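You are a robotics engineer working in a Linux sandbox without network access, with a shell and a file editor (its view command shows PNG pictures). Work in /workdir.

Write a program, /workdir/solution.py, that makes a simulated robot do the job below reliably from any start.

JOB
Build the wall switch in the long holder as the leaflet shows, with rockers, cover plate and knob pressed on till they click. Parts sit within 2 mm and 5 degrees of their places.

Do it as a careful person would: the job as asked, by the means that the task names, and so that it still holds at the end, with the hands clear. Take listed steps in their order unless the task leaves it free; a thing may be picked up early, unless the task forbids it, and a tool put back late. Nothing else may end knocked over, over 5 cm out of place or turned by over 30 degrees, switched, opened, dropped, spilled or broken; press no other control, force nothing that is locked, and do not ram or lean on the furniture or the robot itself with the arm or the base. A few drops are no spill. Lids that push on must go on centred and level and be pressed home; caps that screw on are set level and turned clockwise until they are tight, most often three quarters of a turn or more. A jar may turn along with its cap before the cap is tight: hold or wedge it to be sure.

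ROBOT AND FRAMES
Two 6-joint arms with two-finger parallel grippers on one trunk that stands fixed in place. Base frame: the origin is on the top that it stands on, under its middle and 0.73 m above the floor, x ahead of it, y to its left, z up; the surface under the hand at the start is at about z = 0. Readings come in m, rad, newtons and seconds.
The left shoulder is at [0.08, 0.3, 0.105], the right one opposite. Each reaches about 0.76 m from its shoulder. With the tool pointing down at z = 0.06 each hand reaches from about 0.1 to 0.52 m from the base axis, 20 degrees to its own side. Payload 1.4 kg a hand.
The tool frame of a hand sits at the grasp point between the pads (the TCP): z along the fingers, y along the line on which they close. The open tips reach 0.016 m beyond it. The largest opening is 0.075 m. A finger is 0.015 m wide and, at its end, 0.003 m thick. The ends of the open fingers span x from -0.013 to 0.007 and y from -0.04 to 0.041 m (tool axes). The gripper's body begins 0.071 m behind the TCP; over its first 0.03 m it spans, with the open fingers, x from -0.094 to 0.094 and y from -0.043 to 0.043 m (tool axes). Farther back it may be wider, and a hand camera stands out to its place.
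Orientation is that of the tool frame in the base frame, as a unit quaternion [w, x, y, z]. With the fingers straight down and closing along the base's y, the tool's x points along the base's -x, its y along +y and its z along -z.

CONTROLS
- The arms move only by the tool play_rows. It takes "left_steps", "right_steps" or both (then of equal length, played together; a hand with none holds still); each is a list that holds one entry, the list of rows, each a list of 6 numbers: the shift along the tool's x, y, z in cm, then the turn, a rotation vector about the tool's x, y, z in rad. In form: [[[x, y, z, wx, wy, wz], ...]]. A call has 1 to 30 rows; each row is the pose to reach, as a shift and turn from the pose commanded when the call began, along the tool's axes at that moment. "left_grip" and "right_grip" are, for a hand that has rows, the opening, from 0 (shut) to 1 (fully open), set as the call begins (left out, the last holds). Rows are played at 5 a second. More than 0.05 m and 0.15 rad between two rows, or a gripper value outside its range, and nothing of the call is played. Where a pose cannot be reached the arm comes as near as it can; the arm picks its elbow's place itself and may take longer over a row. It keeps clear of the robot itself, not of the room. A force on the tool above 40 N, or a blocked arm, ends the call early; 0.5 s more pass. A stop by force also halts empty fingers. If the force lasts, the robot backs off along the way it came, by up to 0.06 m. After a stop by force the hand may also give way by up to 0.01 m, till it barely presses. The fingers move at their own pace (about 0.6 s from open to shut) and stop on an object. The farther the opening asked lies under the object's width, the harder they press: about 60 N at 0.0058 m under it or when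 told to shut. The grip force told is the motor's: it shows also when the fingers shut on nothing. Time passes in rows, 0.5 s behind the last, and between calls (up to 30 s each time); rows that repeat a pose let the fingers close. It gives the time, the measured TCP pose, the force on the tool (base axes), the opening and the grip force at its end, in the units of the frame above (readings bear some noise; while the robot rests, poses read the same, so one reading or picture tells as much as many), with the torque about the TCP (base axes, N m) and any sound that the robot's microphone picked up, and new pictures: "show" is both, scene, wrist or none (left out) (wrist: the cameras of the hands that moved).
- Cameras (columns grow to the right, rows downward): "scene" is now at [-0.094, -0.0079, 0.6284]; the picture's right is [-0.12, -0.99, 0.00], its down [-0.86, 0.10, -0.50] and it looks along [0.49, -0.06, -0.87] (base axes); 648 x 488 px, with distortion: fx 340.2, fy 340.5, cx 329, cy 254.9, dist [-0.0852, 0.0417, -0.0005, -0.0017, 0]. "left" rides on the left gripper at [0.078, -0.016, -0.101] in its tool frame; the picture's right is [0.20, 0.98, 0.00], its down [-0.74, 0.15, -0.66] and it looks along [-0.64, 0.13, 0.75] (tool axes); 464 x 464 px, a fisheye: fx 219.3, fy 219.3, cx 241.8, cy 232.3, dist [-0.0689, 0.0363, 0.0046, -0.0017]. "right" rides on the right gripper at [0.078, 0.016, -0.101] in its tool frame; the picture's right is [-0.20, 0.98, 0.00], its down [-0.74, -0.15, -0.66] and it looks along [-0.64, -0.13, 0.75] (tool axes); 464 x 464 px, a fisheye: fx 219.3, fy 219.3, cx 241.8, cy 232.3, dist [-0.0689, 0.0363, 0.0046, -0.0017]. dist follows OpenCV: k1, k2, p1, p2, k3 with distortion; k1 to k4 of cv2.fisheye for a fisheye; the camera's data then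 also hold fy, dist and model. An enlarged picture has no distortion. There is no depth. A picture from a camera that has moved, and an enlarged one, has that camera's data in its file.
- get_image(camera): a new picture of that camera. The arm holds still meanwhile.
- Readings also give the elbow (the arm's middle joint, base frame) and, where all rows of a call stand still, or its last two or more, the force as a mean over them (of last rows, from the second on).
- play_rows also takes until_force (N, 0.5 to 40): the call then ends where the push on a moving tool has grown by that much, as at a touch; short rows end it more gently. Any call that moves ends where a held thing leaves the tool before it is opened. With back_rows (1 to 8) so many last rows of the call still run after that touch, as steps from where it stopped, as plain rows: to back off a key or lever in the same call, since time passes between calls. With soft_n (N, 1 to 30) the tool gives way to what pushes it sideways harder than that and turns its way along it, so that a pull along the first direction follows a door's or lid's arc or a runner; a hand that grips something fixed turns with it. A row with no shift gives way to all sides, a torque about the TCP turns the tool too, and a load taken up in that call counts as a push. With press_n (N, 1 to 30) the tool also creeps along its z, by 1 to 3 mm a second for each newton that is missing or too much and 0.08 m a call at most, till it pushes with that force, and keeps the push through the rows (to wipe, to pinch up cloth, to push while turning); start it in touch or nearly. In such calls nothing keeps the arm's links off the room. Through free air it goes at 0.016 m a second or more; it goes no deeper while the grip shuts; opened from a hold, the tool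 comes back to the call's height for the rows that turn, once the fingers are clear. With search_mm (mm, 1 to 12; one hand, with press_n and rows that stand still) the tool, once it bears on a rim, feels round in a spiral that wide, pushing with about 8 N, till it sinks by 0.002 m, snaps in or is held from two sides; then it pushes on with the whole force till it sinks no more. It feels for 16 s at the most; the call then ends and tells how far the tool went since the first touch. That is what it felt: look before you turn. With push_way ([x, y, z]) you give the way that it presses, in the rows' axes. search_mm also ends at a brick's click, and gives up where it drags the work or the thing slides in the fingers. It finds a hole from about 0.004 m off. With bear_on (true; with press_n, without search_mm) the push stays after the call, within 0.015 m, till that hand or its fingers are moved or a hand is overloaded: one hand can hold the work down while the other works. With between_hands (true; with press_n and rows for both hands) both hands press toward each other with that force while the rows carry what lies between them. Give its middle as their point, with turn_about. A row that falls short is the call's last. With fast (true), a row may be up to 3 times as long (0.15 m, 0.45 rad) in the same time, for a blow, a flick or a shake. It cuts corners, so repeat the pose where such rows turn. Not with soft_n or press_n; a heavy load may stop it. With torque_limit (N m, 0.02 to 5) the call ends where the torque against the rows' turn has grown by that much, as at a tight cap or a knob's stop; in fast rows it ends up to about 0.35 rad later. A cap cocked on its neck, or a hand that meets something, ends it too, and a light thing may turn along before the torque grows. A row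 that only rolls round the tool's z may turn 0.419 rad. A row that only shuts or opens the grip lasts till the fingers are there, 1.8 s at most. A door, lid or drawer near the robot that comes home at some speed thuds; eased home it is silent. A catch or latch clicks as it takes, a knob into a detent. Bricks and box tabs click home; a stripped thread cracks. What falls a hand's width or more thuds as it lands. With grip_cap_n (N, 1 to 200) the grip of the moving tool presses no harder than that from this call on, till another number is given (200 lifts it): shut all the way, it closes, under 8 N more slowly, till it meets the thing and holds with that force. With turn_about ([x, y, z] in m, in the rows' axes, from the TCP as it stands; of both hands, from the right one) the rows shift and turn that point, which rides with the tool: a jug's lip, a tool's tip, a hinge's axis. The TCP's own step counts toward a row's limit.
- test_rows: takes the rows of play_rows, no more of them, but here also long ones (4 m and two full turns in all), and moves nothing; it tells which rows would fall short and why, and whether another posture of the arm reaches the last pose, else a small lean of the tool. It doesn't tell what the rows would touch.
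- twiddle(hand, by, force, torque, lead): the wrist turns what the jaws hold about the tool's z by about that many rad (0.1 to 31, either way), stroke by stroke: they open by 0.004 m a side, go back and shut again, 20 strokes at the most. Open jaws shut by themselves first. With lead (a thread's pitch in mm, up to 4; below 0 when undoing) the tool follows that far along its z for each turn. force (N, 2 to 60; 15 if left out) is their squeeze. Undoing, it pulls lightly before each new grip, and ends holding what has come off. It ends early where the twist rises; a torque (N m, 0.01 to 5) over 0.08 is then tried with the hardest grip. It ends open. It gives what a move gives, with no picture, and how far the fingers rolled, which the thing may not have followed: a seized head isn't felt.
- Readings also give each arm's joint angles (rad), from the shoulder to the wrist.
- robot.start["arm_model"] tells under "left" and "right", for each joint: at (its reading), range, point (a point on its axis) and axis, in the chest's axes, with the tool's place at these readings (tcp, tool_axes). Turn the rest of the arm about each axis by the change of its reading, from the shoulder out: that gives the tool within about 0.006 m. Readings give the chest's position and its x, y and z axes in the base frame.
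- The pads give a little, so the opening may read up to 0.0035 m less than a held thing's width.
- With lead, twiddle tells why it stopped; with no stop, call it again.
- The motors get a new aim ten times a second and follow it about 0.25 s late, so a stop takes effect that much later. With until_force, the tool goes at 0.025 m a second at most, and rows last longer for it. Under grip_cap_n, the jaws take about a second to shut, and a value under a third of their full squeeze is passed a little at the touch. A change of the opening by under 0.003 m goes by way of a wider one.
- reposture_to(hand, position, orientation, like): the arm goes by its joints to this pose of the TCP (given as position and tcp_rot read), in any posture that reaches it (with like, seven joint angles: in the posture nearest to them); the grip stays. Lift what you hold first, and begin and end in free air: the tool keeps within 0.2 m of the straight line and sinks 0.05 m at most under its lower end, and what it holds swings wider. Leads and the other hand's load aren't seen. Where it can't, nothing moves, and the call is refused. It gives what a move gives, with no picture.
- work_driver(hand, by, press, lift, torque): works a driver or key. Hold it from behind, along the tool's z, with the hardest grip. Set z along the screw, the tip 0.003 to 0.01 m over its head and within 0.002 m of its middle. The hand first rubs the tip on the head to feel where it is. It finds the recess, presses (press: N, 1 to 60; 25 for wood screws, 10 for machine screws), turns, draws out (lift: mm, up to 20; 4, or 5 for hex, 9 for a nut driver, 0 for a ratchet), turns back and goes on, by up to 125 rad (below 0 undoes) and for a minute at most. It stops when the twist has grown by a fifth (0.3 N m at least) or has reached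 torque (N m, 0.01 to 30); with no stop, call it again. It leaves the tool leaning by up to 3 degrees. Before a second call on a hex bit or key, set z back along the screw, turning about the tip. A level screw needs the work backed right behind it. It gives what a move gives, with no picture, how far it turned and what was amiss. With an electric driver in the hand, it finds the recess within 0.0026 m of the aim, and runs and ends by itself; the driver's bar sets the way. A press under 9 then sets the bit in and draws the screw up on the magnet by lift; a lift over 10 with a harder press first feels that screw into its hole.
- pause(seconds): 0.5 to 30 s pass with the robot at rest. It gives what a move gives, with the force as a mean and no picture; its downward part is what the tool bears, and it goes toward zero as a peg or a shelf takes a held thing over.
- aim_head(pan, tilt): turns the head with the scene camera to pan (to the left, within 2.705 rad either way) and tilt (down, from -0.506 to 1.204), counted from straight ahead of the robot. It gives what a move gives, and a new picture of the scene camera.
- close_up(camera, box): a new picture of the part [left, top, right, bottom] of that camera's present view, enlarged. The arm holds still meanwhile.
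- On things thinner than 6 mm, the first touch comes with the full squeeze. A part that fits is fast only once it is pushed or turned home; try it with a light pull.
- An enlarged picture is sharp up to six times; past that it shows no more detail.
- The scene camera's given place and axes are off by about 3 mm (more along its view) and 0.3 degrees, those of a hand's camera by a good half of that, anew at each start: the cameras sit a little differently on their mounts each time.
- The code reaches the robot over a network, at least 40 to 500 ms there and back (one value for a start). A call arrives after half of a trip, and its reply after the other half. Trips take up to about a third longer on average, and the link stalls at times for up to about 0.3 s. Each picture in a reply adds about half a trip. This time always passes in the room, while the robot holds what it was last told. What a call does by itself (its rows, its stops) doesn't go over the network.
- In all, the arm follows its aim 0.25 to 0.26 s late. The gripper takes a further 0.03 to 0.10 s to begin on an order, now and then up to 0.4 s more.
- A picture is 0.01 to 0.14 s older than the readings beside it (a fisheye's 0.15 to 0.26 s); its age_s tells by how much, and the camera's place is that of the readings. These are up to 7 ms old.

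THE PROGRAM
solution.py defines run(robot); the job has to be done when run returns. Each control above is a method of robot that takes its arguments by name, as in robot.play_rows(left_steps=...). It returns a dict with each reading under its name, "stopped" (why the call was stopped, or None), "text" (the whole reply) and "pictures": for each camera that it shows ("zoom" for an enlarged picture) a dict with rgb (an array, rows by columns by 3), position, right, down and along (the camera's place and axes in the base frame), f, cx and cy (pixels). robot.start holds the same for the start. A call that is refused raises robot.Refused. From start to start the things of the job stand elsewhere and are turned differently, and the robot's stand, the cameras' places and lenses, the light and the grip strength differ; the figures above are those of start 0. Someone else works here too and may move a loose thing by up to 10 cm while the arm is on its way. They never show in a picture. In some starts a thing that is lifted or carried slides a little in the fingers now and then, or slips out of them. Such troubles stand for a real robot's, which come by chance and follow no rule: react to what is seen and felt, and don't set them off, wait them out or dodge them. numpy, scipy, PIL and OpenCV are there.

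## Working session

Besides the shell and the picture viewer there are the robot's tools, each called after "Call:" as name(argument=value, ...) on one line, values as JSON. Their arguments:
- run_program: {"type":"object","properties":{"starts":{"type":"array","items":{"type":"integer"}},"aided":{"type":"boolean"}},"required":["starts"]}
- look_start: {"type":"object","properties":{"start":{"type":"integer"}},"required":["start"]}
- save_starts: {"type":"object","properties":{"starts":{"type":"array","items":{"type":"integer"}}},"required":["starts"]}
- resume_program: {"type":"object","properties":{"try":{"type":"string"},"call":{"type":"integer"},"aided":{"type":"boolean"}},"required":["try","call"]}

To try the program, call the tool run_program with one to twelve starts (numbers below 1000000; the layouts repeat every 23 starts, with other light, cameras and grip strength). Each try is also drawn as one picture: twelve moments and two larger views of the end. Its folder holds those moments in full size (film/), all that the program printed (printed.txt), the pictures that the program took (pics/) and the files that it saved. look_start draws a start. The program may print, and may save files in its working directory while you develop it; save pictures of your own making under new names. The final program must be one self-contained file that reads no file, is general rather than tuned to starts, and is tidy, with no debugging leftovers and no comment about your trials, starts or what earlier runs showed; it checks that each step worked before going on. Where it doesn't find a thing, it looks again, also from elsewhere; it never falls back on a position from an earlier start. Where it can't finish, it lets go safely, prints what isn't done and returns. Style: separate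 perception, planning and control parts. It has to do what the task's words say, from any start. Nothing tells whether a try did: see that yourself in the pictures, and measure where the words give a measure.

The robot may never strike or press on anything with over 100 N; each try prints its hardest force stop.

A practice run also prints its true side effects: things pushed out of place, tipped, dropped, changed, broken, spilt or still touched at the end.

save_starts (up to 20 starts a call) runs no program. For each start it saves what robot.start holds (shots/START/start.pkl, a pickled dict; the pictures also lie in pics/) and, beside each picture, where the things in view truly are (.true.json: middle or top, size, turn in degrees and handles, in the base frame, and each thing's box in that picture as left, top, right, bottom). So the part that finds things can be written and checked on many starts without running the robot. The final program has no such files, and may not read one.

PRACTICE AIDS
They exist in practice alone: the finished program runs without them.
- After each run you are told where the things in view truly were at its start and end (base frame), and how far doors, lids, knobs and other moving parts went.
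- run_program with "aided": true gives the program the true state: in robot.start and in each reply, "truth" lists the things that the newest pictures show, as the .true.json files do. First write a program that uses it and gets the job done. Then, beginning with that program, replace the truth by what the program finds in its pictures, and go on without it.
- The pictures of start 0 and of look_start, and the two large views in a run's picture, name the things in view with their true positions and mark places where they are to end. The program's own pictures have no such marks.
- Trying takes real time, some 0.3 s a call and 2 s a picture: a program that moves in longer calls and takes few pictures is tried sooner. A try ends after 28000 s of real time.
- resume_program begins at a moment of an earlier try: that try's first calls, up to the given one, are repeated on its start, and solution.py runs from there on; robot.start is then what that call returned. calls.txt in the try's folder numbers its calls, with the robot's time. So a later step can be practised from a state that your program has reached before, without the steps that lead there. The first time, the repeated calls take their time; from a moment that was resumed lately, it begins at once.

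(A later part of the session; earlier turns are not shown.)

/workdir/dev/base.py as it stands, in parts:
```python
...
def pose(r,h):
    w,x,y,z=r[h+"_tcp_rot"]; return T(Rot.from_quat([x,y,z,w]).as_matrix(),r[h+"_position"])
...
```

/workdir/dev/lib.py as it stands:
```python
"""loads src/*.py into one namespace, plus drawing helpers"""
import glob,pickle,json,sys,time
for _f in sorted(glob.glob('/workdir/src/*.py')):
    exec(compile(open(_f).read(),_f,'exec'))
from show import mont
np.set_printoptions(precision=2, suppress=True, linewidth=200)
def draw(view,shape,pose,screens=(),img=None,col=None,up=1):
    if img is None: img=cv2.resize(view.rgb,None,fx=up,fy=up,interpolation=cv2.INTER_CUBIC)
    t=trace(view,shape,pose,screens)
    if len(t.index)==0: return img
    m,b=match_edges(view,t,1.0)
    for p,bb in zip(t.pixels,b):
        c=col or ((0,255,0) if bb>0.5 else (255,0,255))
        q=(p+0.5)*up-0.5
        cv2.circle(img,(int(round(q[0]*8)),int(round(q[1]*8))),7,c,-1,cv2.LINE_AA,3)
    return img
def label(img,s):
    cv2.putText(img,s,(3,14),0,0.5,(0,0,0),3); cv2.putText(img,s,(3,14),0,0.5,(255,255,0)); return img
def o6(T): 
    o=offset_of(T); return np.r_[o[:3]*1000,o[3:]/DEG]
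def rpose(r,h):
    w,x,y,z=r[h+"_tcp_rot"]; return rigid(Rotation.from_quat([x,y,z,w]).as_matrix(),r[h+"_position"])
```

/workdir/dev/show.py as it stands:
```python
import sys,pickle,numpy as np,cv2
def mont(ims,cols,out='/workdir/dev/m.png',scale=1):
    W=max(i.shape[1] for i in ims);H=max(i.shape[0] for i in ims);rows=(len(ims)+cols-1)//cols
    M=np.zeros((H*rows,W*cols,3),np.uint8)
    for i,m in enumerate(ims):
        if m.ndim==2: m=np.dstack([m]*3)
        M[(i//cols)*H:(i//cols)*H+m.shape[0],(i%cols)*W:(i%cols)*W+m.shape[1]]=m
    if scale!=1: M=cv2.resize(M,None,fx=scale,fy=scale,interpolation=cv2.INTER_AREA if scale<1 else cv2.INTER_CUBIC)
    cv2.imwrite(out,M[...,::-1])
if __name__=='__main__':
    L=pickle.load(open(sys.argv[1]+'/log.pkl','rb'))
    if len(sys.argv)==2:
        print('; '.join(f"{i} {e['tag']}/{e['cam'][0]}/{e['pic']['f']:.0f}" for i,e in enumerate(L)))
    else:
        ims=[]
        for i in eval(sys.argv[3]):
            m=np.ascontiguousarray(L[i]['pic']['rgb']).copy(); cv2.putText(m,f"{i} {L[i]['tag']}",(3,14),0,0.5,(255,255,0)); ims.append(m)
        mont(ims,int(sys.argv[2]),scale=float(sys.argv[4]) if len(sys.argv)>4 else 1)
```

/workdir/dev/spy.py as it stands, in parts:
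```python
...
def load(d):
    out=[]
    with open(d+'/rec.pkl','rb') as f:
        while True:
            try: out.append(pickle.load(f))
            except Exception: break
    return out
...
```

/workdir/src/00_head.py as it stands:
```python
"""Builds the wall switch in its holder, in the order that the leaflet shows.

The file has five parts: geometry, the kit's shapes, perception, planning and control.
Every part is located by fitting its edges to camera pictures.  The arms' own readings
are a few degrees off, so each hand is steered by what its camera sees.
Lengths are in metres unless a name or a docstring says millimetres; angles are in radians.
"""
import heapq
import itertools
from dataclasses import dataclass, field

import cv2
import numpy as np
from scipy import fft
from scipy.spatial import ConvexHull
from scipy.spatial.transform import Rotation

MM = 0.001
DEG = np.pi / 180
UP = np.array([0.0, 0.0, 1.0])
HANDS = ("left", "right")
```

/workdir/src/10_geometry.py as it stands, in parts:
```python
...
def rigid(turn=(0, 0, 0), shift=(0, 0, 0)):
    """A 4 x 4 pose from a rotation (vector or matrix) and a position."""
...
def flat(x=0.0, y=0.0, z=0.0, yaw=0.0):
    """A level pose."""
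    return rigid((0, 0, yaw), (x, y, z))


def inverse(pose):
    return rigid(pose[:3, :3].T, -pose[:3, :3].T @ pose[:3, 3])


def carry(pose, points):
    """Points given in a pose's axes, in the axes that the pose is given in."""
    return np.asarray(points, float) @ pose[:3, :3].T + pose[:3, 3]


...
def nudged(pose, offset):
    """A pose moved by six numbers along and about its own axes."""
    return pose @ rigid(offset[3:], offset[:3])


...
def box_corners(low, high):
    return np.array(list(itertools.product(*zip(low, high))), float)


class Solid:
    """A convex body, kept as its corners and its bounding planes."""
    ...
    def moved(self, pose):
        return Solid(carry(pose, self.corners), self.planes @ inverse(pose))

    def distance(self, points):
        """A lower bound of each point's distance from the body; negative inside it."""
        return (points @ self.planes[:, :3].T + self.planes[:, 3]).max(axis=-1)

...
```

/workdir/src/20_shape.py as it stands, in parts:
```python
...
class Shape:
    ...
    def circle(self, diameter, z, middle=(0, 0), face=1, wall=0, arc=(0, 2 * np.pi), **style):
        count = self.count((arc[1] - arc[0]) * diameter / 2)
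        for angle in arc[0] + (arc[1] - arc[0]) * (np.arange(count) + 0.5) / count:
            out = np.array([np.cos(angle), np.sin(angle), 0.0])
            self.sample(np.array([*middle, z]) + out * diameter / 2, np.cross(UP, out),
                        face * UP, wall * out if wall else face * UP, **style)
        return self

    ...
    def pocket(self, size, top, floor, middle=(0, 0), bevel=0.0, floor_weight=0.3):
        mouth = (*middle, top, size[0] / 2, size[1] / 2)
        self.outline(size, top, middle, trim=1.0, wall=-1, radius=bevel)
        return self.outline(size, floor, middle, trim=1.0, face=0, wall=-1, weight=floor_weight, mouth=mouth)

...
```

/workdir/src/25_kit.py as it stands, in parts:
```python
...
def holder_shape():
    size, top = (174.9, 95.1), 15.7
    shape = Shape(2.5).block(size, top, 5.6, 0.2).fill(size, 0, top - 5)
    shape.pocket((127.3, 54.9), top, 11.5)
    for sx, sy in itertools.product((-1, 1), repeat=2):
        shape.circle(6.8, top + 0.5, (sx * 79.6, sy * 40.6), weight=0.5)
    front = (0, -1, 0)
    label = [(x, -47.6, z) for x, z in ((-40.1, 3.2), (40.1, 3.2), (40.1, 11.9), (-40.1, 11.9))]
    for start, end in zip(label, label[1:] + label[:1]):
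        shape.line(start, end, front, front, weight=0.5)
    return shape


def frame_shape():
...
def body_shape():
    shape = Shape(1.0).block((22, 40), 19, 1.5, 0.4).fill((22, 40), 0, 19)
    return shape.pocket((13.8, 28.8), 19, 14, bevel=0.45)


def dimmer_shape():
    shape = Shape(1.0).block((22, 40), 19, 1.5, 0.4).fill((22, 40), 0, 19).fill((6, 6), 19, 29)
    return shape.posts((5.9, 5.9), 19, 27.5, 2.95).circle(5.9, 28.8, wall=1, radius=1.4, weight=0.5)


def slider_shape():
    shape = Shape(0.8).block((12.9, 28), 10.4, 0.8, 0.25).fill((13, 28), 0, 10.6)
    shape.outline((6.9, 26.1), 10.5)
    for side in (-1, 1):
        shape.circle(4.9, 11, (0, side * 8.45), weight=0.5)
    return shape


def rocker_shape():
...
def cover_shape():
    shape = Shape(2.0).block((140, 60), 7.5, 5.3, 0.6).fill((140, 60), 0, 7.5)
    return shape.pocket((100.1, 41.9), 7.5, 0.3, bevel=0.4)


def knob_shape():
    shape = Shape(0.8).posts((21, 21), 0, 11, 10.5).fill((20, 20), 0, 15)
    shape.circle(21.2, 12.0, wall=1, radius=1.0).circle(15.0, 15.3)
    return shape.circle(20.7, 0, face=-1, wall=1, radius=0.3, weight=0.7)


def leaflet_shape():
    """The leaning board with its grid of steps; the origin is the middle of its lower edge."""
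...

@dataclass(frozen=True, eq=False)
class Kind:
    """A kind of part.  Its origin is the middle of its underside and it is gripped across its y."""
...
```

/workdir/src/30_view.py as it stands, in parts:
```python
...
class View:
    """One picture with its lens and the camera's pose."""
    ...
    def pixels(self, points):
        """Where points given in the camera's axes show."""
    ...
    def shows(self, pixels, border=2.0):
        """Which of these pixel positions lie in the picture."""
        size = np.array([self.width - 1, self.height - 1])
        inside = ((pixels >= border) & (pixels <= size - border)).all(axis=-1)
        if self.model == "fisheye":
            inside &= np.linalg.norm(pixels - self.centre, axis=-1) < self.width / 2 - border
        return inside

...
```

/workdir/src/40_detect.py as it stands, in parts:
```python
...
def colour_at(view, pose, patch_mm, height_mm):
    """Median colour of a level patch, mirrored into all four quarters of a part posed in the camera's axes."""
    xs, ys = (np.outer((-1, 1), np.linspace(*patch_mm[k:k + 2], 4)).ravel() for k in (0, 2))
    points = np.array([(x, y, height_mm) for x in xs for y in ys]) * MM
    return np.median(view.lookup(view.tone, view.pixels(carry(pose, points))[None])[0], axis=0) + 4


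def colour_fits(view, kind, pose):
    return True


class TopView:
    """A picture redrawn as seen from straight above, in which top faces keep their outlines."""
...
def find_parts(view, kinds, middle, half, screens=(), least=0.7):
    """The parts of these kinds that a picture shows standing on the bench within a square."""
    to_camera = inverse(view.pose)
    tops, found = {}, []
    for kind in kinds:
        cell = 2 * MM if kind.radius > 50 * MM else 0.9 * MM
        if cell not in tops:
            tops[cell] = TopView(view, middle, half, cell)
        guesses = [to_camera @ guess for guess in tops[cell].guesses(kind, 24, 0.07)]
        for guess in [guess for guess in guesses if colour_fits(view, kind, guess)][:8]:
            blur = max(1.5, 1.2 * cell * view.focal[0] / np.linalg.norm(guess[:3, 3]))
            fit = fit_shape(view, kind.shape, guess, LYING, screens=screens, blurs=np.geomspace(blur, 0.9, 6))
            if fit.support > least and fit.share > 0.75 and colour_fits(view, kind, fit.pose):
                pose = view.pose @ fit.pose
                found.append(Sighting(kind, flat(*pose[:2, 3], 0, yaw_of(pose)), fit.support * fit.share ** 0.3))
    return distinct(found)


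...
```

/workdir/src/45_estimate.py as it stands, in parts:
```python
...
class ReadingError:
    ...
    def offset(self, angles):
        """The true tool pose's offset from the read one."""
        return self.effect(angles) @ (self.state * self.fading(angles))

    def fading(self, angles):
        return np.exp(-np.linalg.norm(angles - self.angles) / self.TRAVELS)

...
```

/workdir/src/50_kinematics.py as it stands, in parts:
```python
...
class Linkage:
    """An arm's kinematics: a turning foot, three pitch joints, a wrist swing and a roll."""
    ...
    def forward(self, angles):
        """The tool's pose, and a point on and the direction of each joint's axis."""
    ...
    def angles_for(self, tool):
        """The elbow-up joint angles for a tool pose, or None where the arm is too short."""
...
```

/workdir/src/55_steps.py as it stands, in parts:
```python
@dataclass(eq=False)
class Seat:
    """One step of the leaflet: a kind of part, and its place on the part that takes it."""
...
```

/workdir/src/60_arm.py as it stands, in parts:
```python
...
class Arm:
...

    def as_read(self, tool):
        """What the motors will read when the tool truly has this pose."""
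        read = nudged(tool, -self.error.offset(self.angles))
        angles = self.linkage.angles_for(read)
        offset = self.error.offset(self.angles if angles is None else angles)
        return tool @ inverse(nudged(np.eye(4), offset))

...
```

View /workdir/dev/m.png

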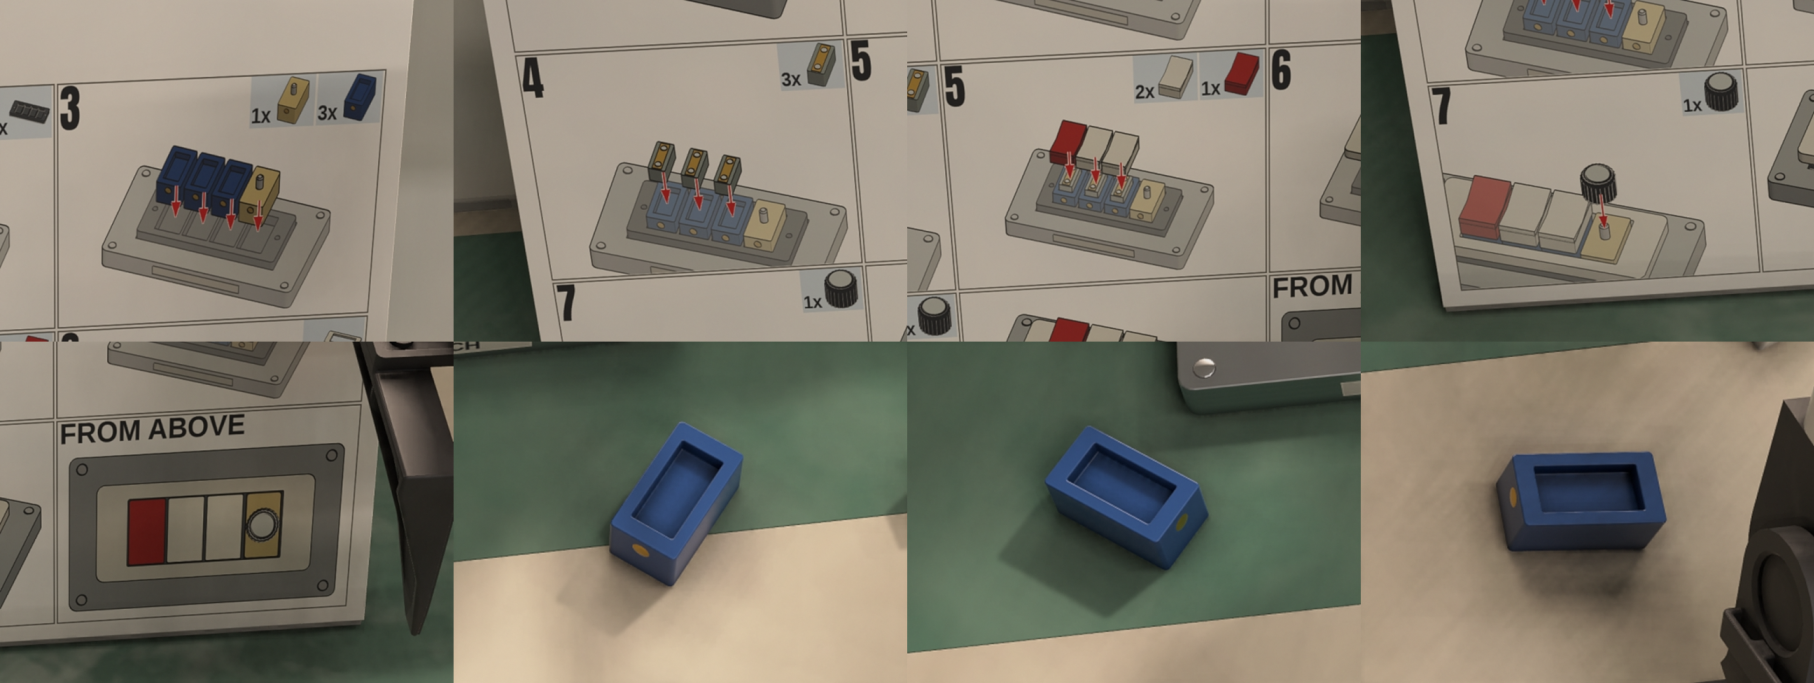

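```bash
cd /workdir && python - <<'EOF'
import re
def sub(f,a,b):
    s=open(f).read(); assert a in s,(f,a); open(f,'w').write(s.replace(a,b))
s=open('src/25_kit.py').read()
s=s[:s.index('@dataclass(frozen=True')].replace("shape.pocket((127.3, 54.9), top, 11.5)","shape.pocket((127.3, 54.9), top, 11)")
s+='''@dataclass(frozen=True)
class Tint:
    """The ranges of a colour: red and blue as logarithms of their ratio to green, and green itself."""
    red: tuple = (-0.13, 0.2)
    blue: tuple = (-0.27, 0.15)
    green: tuple = (0, 300)


@dataclass(frozen=True, eq=False)
class Kind:
    """A kind of part.  Its origin is the middle of its underside and it is fitted gripped across its y."""
    name: str
    shape: Shape
    size_mm: tuple
    face_mm: float          # height of the top face
    patch_mm: tuple         # (x from, x to, y from, y to): where, mirrored, the top shows its colour
    tint: Tint
    tips_mm: float = 0.0    # how high above its underside the fingertips end
    entry_mm: float = 0.0   # how far above its seat it first meets what guides it
    clicks: bool = False
    round: bool = False

    @property
    def size(self):
        return np.array(self.size_mm) * MM

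    @property
    def radius(self):
        return np.hypot(*self.size[:2]) / 2

    @property
    def large(self):
        return self.radius > 50 * MM

    @property
    def corners(self):
        return box_corners(self.size * (-0.5, -0.5, 0), self.size * (0.5, 0.5, 1))

    def solids(self, pose):
        return [solid.moved(pose) for solid in self.shape.solids]


GREY, WHITE, DARK = Tint(), Tint(green=(85, 300)), Tint((-0.25, 0.35), (-0.4, 0.3), (0, 150))
BLUE, RED = Tint((-1.5, -0.08), (0.08, 1.5)), Tint((0.3, 3), (-0.6, 0.3))
OCHRE, BRASS = Tint((-0.04, 0.45), (-1.0, -0.1)), Tint((-0.06, 0.7), (-2.5, -0.04))

HOLDER = Kind("holder", holder_shape(), (175, 95, 16), 15.7, (0, 70, 32, 44), GREY)
FRAME = Kind("switch frame", frame_shape(), (126, 54, 12), 12, (0, 58, 22, 25.5), GREY, 4.5, 5)
BODY = Kind("switch body", body_shape(), (22, 40, 19), 19, (0, 9, 16, 18.5), BLUE, 9, 9)
DIMMER = Kind("dimmer module", dimmer_shape(), (22, 40, 29), 19, (0, 9, 10, 18), OCHRE, 9, 9)
SLIDER = Kind("contact slider", slider_shape(), (13, 28, 11), 10.4, (0, 2, 0, 4.5), BRASS, 4, 5)
RED_ROCKER = Kind("red rocker", rocker_shape(), (23.2, 40, 12.4), 11, (0, 9, 3, 17), RED, 3, 6, True)
WHITE_ROCKER = Kind("white rocker", RED_ROCKER.shape, (23.2, 40, 12.4), 11, (0, 9, 3, 17), WHITE, 3, 6, True)
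COVER = Kind("cover plate", cover_shape(), (140, 60, 8), 7.5, (53, 66, 0, 26), WHITE, 1, 22, True)
KNOB = Kind("dimmer knob", knob_shape(), (21, 20.5, 15.3), 13, (6.2, 6.8, 6.2, 6.8), DARK, 4, 9, True, True)
LEAFLET = leaflet_shape()
'''
open('src/25_kit.py','w').write(s)
sub('src/40_detect.py','''def colour_fits(view, kind, pose):
    return True
''','''def colour_fits(view, kind, pose):
    red, green, blue = colour_at(view, pose, kind.patch_mm, kind.face_mm)
    values = (np.log(red / green), np.log(blue / green), green)
    return all(low <= value <= high for value, (low, high) in zip(values, astuple(kind.tint)))
''')
sub('src/00_head.py','import heapq\n','')
sub('src/00_head.py','from dataclasses import dataclass, field','from dataclasses import astuple, dataclass')
sub('src/40_detect.py','@dataclass\nclass Sighting','@dataclass(eq=False)\nclass Sighting')
sub('src/40_detect.py','cell = 2 * MM if kind.radius > 50 * MM else 0.9 * MM','cell = 2 * MM if kind.large else 0.9 * MM')
sub('src/10_geometry.py','''    def distance(self, points):''','''    def grown(self, margin):
        return Solid(self.corners, self.planes - (0, 0, 0, margin))

    def distance(self, points):''')
sub('src/45_estimate.py','''    def fading(self, angles):''','''    def as_read(self, tool):
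        """What the motors will read when the tool truly has this pose."""
        angles = self.linkage.angles_for(nudged(tool, -self.offset(self.angles)))
        return tool @ inverse(nudged(np.eye(4), self.offset(self.angles if angles is None else angles)))

    def fading(self, angles):''')
EOF
cat > dev/t6.py <<'EOF'
from lib import *
lay=pickle.load(open('/workdir/dev/layouts.pkl','rb'))
for s in range(23):
    st=pickle.load(open(f'/workdir/shots/{s}/start.pkl','rb')); v=View(st['pictures']['scene']); t=time.time()
    f=find_parts(v,[HOLDER],(0.3,0),0.4,least=0.3)
    chest=rigid(np.array(st["chest axes"]).T, st["chest position"]); lk=Linkage(st['arm_model']['left'],chest); rk=Linkage(st['arm_model']['right'],chest)
    print(s,[(round(x.support,2),*o6(x.pose)[[0,1,5]].round().astype(int).tolist()) for x in f[:2]],lk.foot[:2],rk.foot[:2],lk.shoulder[1].round(3),np.round(st['left_position'],2),np.round(st['right_position'],2),st['head pan, tilt'])
t=time.time()
for i in range(200): lk.forward(lk.rest+0.1)
print((time.time()-t)/200); t=time.time()
for i in range(200): lk.angles_for(lk.tool)
print((time.time()-t)/200, lk.lengths, lk.wrist_in_tool, lk.zero)
EOF
python dev/t6.py | sed 's/np.float64//g'
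```

```text
0 [((0.84), 320, -3, 90), ((0.46), 556, -222, 88)] [0.06 0.3 ] [ 0.06 -0.3 ] 0.105 [0.4  0.3  0.13] [ 0.4  -0.3   0.13] [-0.12, 1.049]
1 [((0.79), 313, 90, 90), ((0.56), 574, -73, 96)] [0.06 0.3 ] [ 0.06 -0.3 ] 0.105 [0.4  0.3  0.13] [ 0.4  -0.3   0.13] [0.208, 1.103]
2 [((0.81), 302, -133, 135), ((0.78), 662, 277, 109)] [0.06 0.3 ] [ 0.06 -0.3 ] 0.105 [0.31 0.3  0.18] [ 0.4  -0.3   0.13] [-0.169, 1.08]
3 [((0.77), 312, -4, 90), ((0.58), 550, -226, 92)] [0.06 0.3 ] [ 0.06 -0.3 ] 0.105 [0.4  0.3  0.12] [ 0.4  -0.3   0.13] [0.019, 1.089]
4 [((0.69), 319, 49, 90), ((0.59), 554, 54, 91)] [0.06 0.3 ] [ 0.06 -0.3 ] 0.105 [0.4  0.3  0.13] [ 0.4  -0.3   0.13] [0.026, 1.1]
5 [((0.9), 316, 191, 90), ((0.64), 573, 134, 89)] [0.06 0.3 ] [ 0.06 -0.3 ] 0.105 [0.4  0.3  0.13] [ 0.4  -0.3   0.13] [0.328, 0.834]
6 [((0.82), 306, 97, 90), ((0.59), 540, -122, 93)] [0.06 0.3 ] [ 0.06 -0.3 ] 0.105 [0.4  0.3  0.13] [ 0.4  -0.3   0.13] [0.253, 1.131]
7 [((0.8), 316, 1, 90), ((0.53), 584, -228, 93)] [0.06 0.3 ] [ 0.06 -0.3 ] 0.105 [0.4  0.3  0.13] [ 0.4  -0.3   0.13] [0.017, 1.021]
8 [((0.71), 322, -109, 90), ((0.55), 572, -171, 93)] [0.06 0.3 ] [ 0.06 -0.3 ] 0.105 [0.4  0.3  0.13] [ 0.4  -0.3   0.13] [-0.38, 1.094]
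9 [((0.75), 319, 142, 90), ((0.46), 595, 168, 70)] [0.06 0.3 ] [ 0.06 -0.3 ] 0.105 [0.4  0.3  0.13] [ 0.4  -0.3   0.13] [0.161, 1.098]
10 [((0.71), 318, -106, 90), ((0.56), 579, -242, 92)] [0.06 0.3 ] [ 0.06 -0.3 ] 0.105 [0.4  0.3  0.12] [ 0.4  -0.3   0.13] [-0.246, 0.974]
11 [((0.67), 318, -104, 90), ((0.46), 583, -197, 62)] [0.06 0.3 ] [ 0.06 -0.3 ] 0.105 [0.4  0.3  0.13] [ 0.4  -0.3   0.13] [-0.319, 1.073]
12 [((0.8), 228, -132, 135), ((0.6), 586, 194, 119)] [0.06 0.3 ] [ 0.06 -0.3 ] 0.105 [0.3  0.24 0.3 ] [ 0.4  -0.3   0.13] [-0.532, 1.124]
13 [((0.8), 308, 96, 90), ((0.68), 504, 77, 88)] [0.06 0.3 ] [ 0.06 -0.3 ] 0.105 [0.4  0.3  0.13] [ 0.4  -0.3   0.13] [0.267, 1.044]
14 [((0.67), 309, -7, 90), ((0.58), 555, -81, 93)] [0.06 0.3 ] [ 0.06 -0.3 ] 0.105 [0.4  0.3  0.13] [ 0.4  -0.3   0.13] [0.089, 0.955]
15 [((0.63), 544, 63, 90), ((0.49), 562, 182, 73)] [0.06 0.3 ] [ 0.06 -0.3 ] 0.105 [0.4  0.3  0.13] [ 0.4  -0.3   0.13] [0.445, 0.969]
16 [((0.73), 309, 190, 90), ((0.64), 535, 28, 90)] [0.06 0.3 ] [ 0.06 -0.3 ] 0.105 [0.4  0.3  0.13] [ 0.4  -0.3   0.13] [0.18, 1.047]
17 [((0.74), 319, 143, 90), ((0.61), 565, -26, 94)] [0.06 0.3 ] [ 0.06 -0.3 ] 0.105 [0.4  0.3  0.13] [ 0.4  -0.3   0.13] [0.243, 1.08]
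18 [((0.7), 314, -1, 90), ((0.56), 553, -169, 91)] [0.06 0.3 ] [ 0.06 -0.3 ] 0.105 [0.4  0.3  0.13] [ 0.4  -0.3   0.13] [0.033, 1.058]
19 [((0.74), 317, 199, 90), ((0.43), 221, 191, 90)] [0.06 0.3 ] [ 0.06 -0.3 ] 0.105 [0.4  0.3  0.13] [ 0.4  -0.3   0.13] [0.389, 1.126]
20 [((0.71), 314, 97, 90), ((0.56), 559, -111, 94)] [0.06 0.3 ] [ 0.06 -0.3 ] 0.105 [0.4  0.3  0.11] [ 0.4  -0.3   0.13] [0.056, 1.061]
21 [((0.85), 314, -99, 90), ((0.5), 535, -139, 74)] [0.06 0.3 ] [ 0.06 -0.3 ] 0.105 [0.4  0.3  0.13] [ 0.4  -0.3   0.13] [-0.26, 1.152]
22 [((0.8), 314, 150, 90), ((0.63), 545, 67, 91)] [0.06 0.3 ] [ 0.06 -0.3 ] 0.105 [0.4  0.3  0.13] [ 0.4  -0.3   0.13] [0.431, 1.014]
0.0001079702377319336
3.545880317687988e-05 [0.26 0.25 0.07] [-0.04  0.   -0.17] [ 0.   -0.    0.24 -0.24  1.57  0.  ]
```

```bash
cd /workdir && cat > dev/t7.py <<'EOF'
from lib import *
lay=pickle.load(open('/workdir/dev/layouts.pkl','rb')); ims=[]
def seg(m,v,T,a,b,c):
    P=carry(inverse(v.pose)@T,np.linspace(a,b,200)); px=v.pixels(P); ok=v.shows(px)&(P[:,2]>0.05)&(np.linalg.norm(P[:,:2],axis=1)<P[:,2]*(1.6 if v.model!='fisheye' else 9))
    for p in px[ok]: cv2.circle(m,(int(p[0]),int(p[1])),1,c,-1)
for s,c in ((2,'scene'),(12,'scene'),(15,'scene'),(8,'scene'),(12,'left'),(5,'right')):
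    v=View(pickle.load(open(f'/workdir/shots/{s}/start.pkl','rb'))['pictures'][c]); H=lay[s]['holder'] if s!=15 else flat(.315,.195,0,-np.pi/2); m=v.rgb.copy()
    seg(m,v,H,(-1,.4,0),(1,.4,0),(255,0,0)); seg(m,v,H,(-1,.33,.25),(1,.33,.25),(0,0,255)); seg(m,v,H,(.435,-.35,0),(.435,.4,0),(255,255,0)); seg(m,v,H,(.55,-.35,0),(.55,.4,0),(255,0,255)); seg(m,v,H,(-.48,-.35,0),(-.48,.4,0),(0,255,255));seg(m,v,H,(-1,-.35,0),(1,-.35,0),(0,255,255))
    ims.append(m)
mont(ims,3)
EOF
python dev/t7.py
```

```text
(no output)
```

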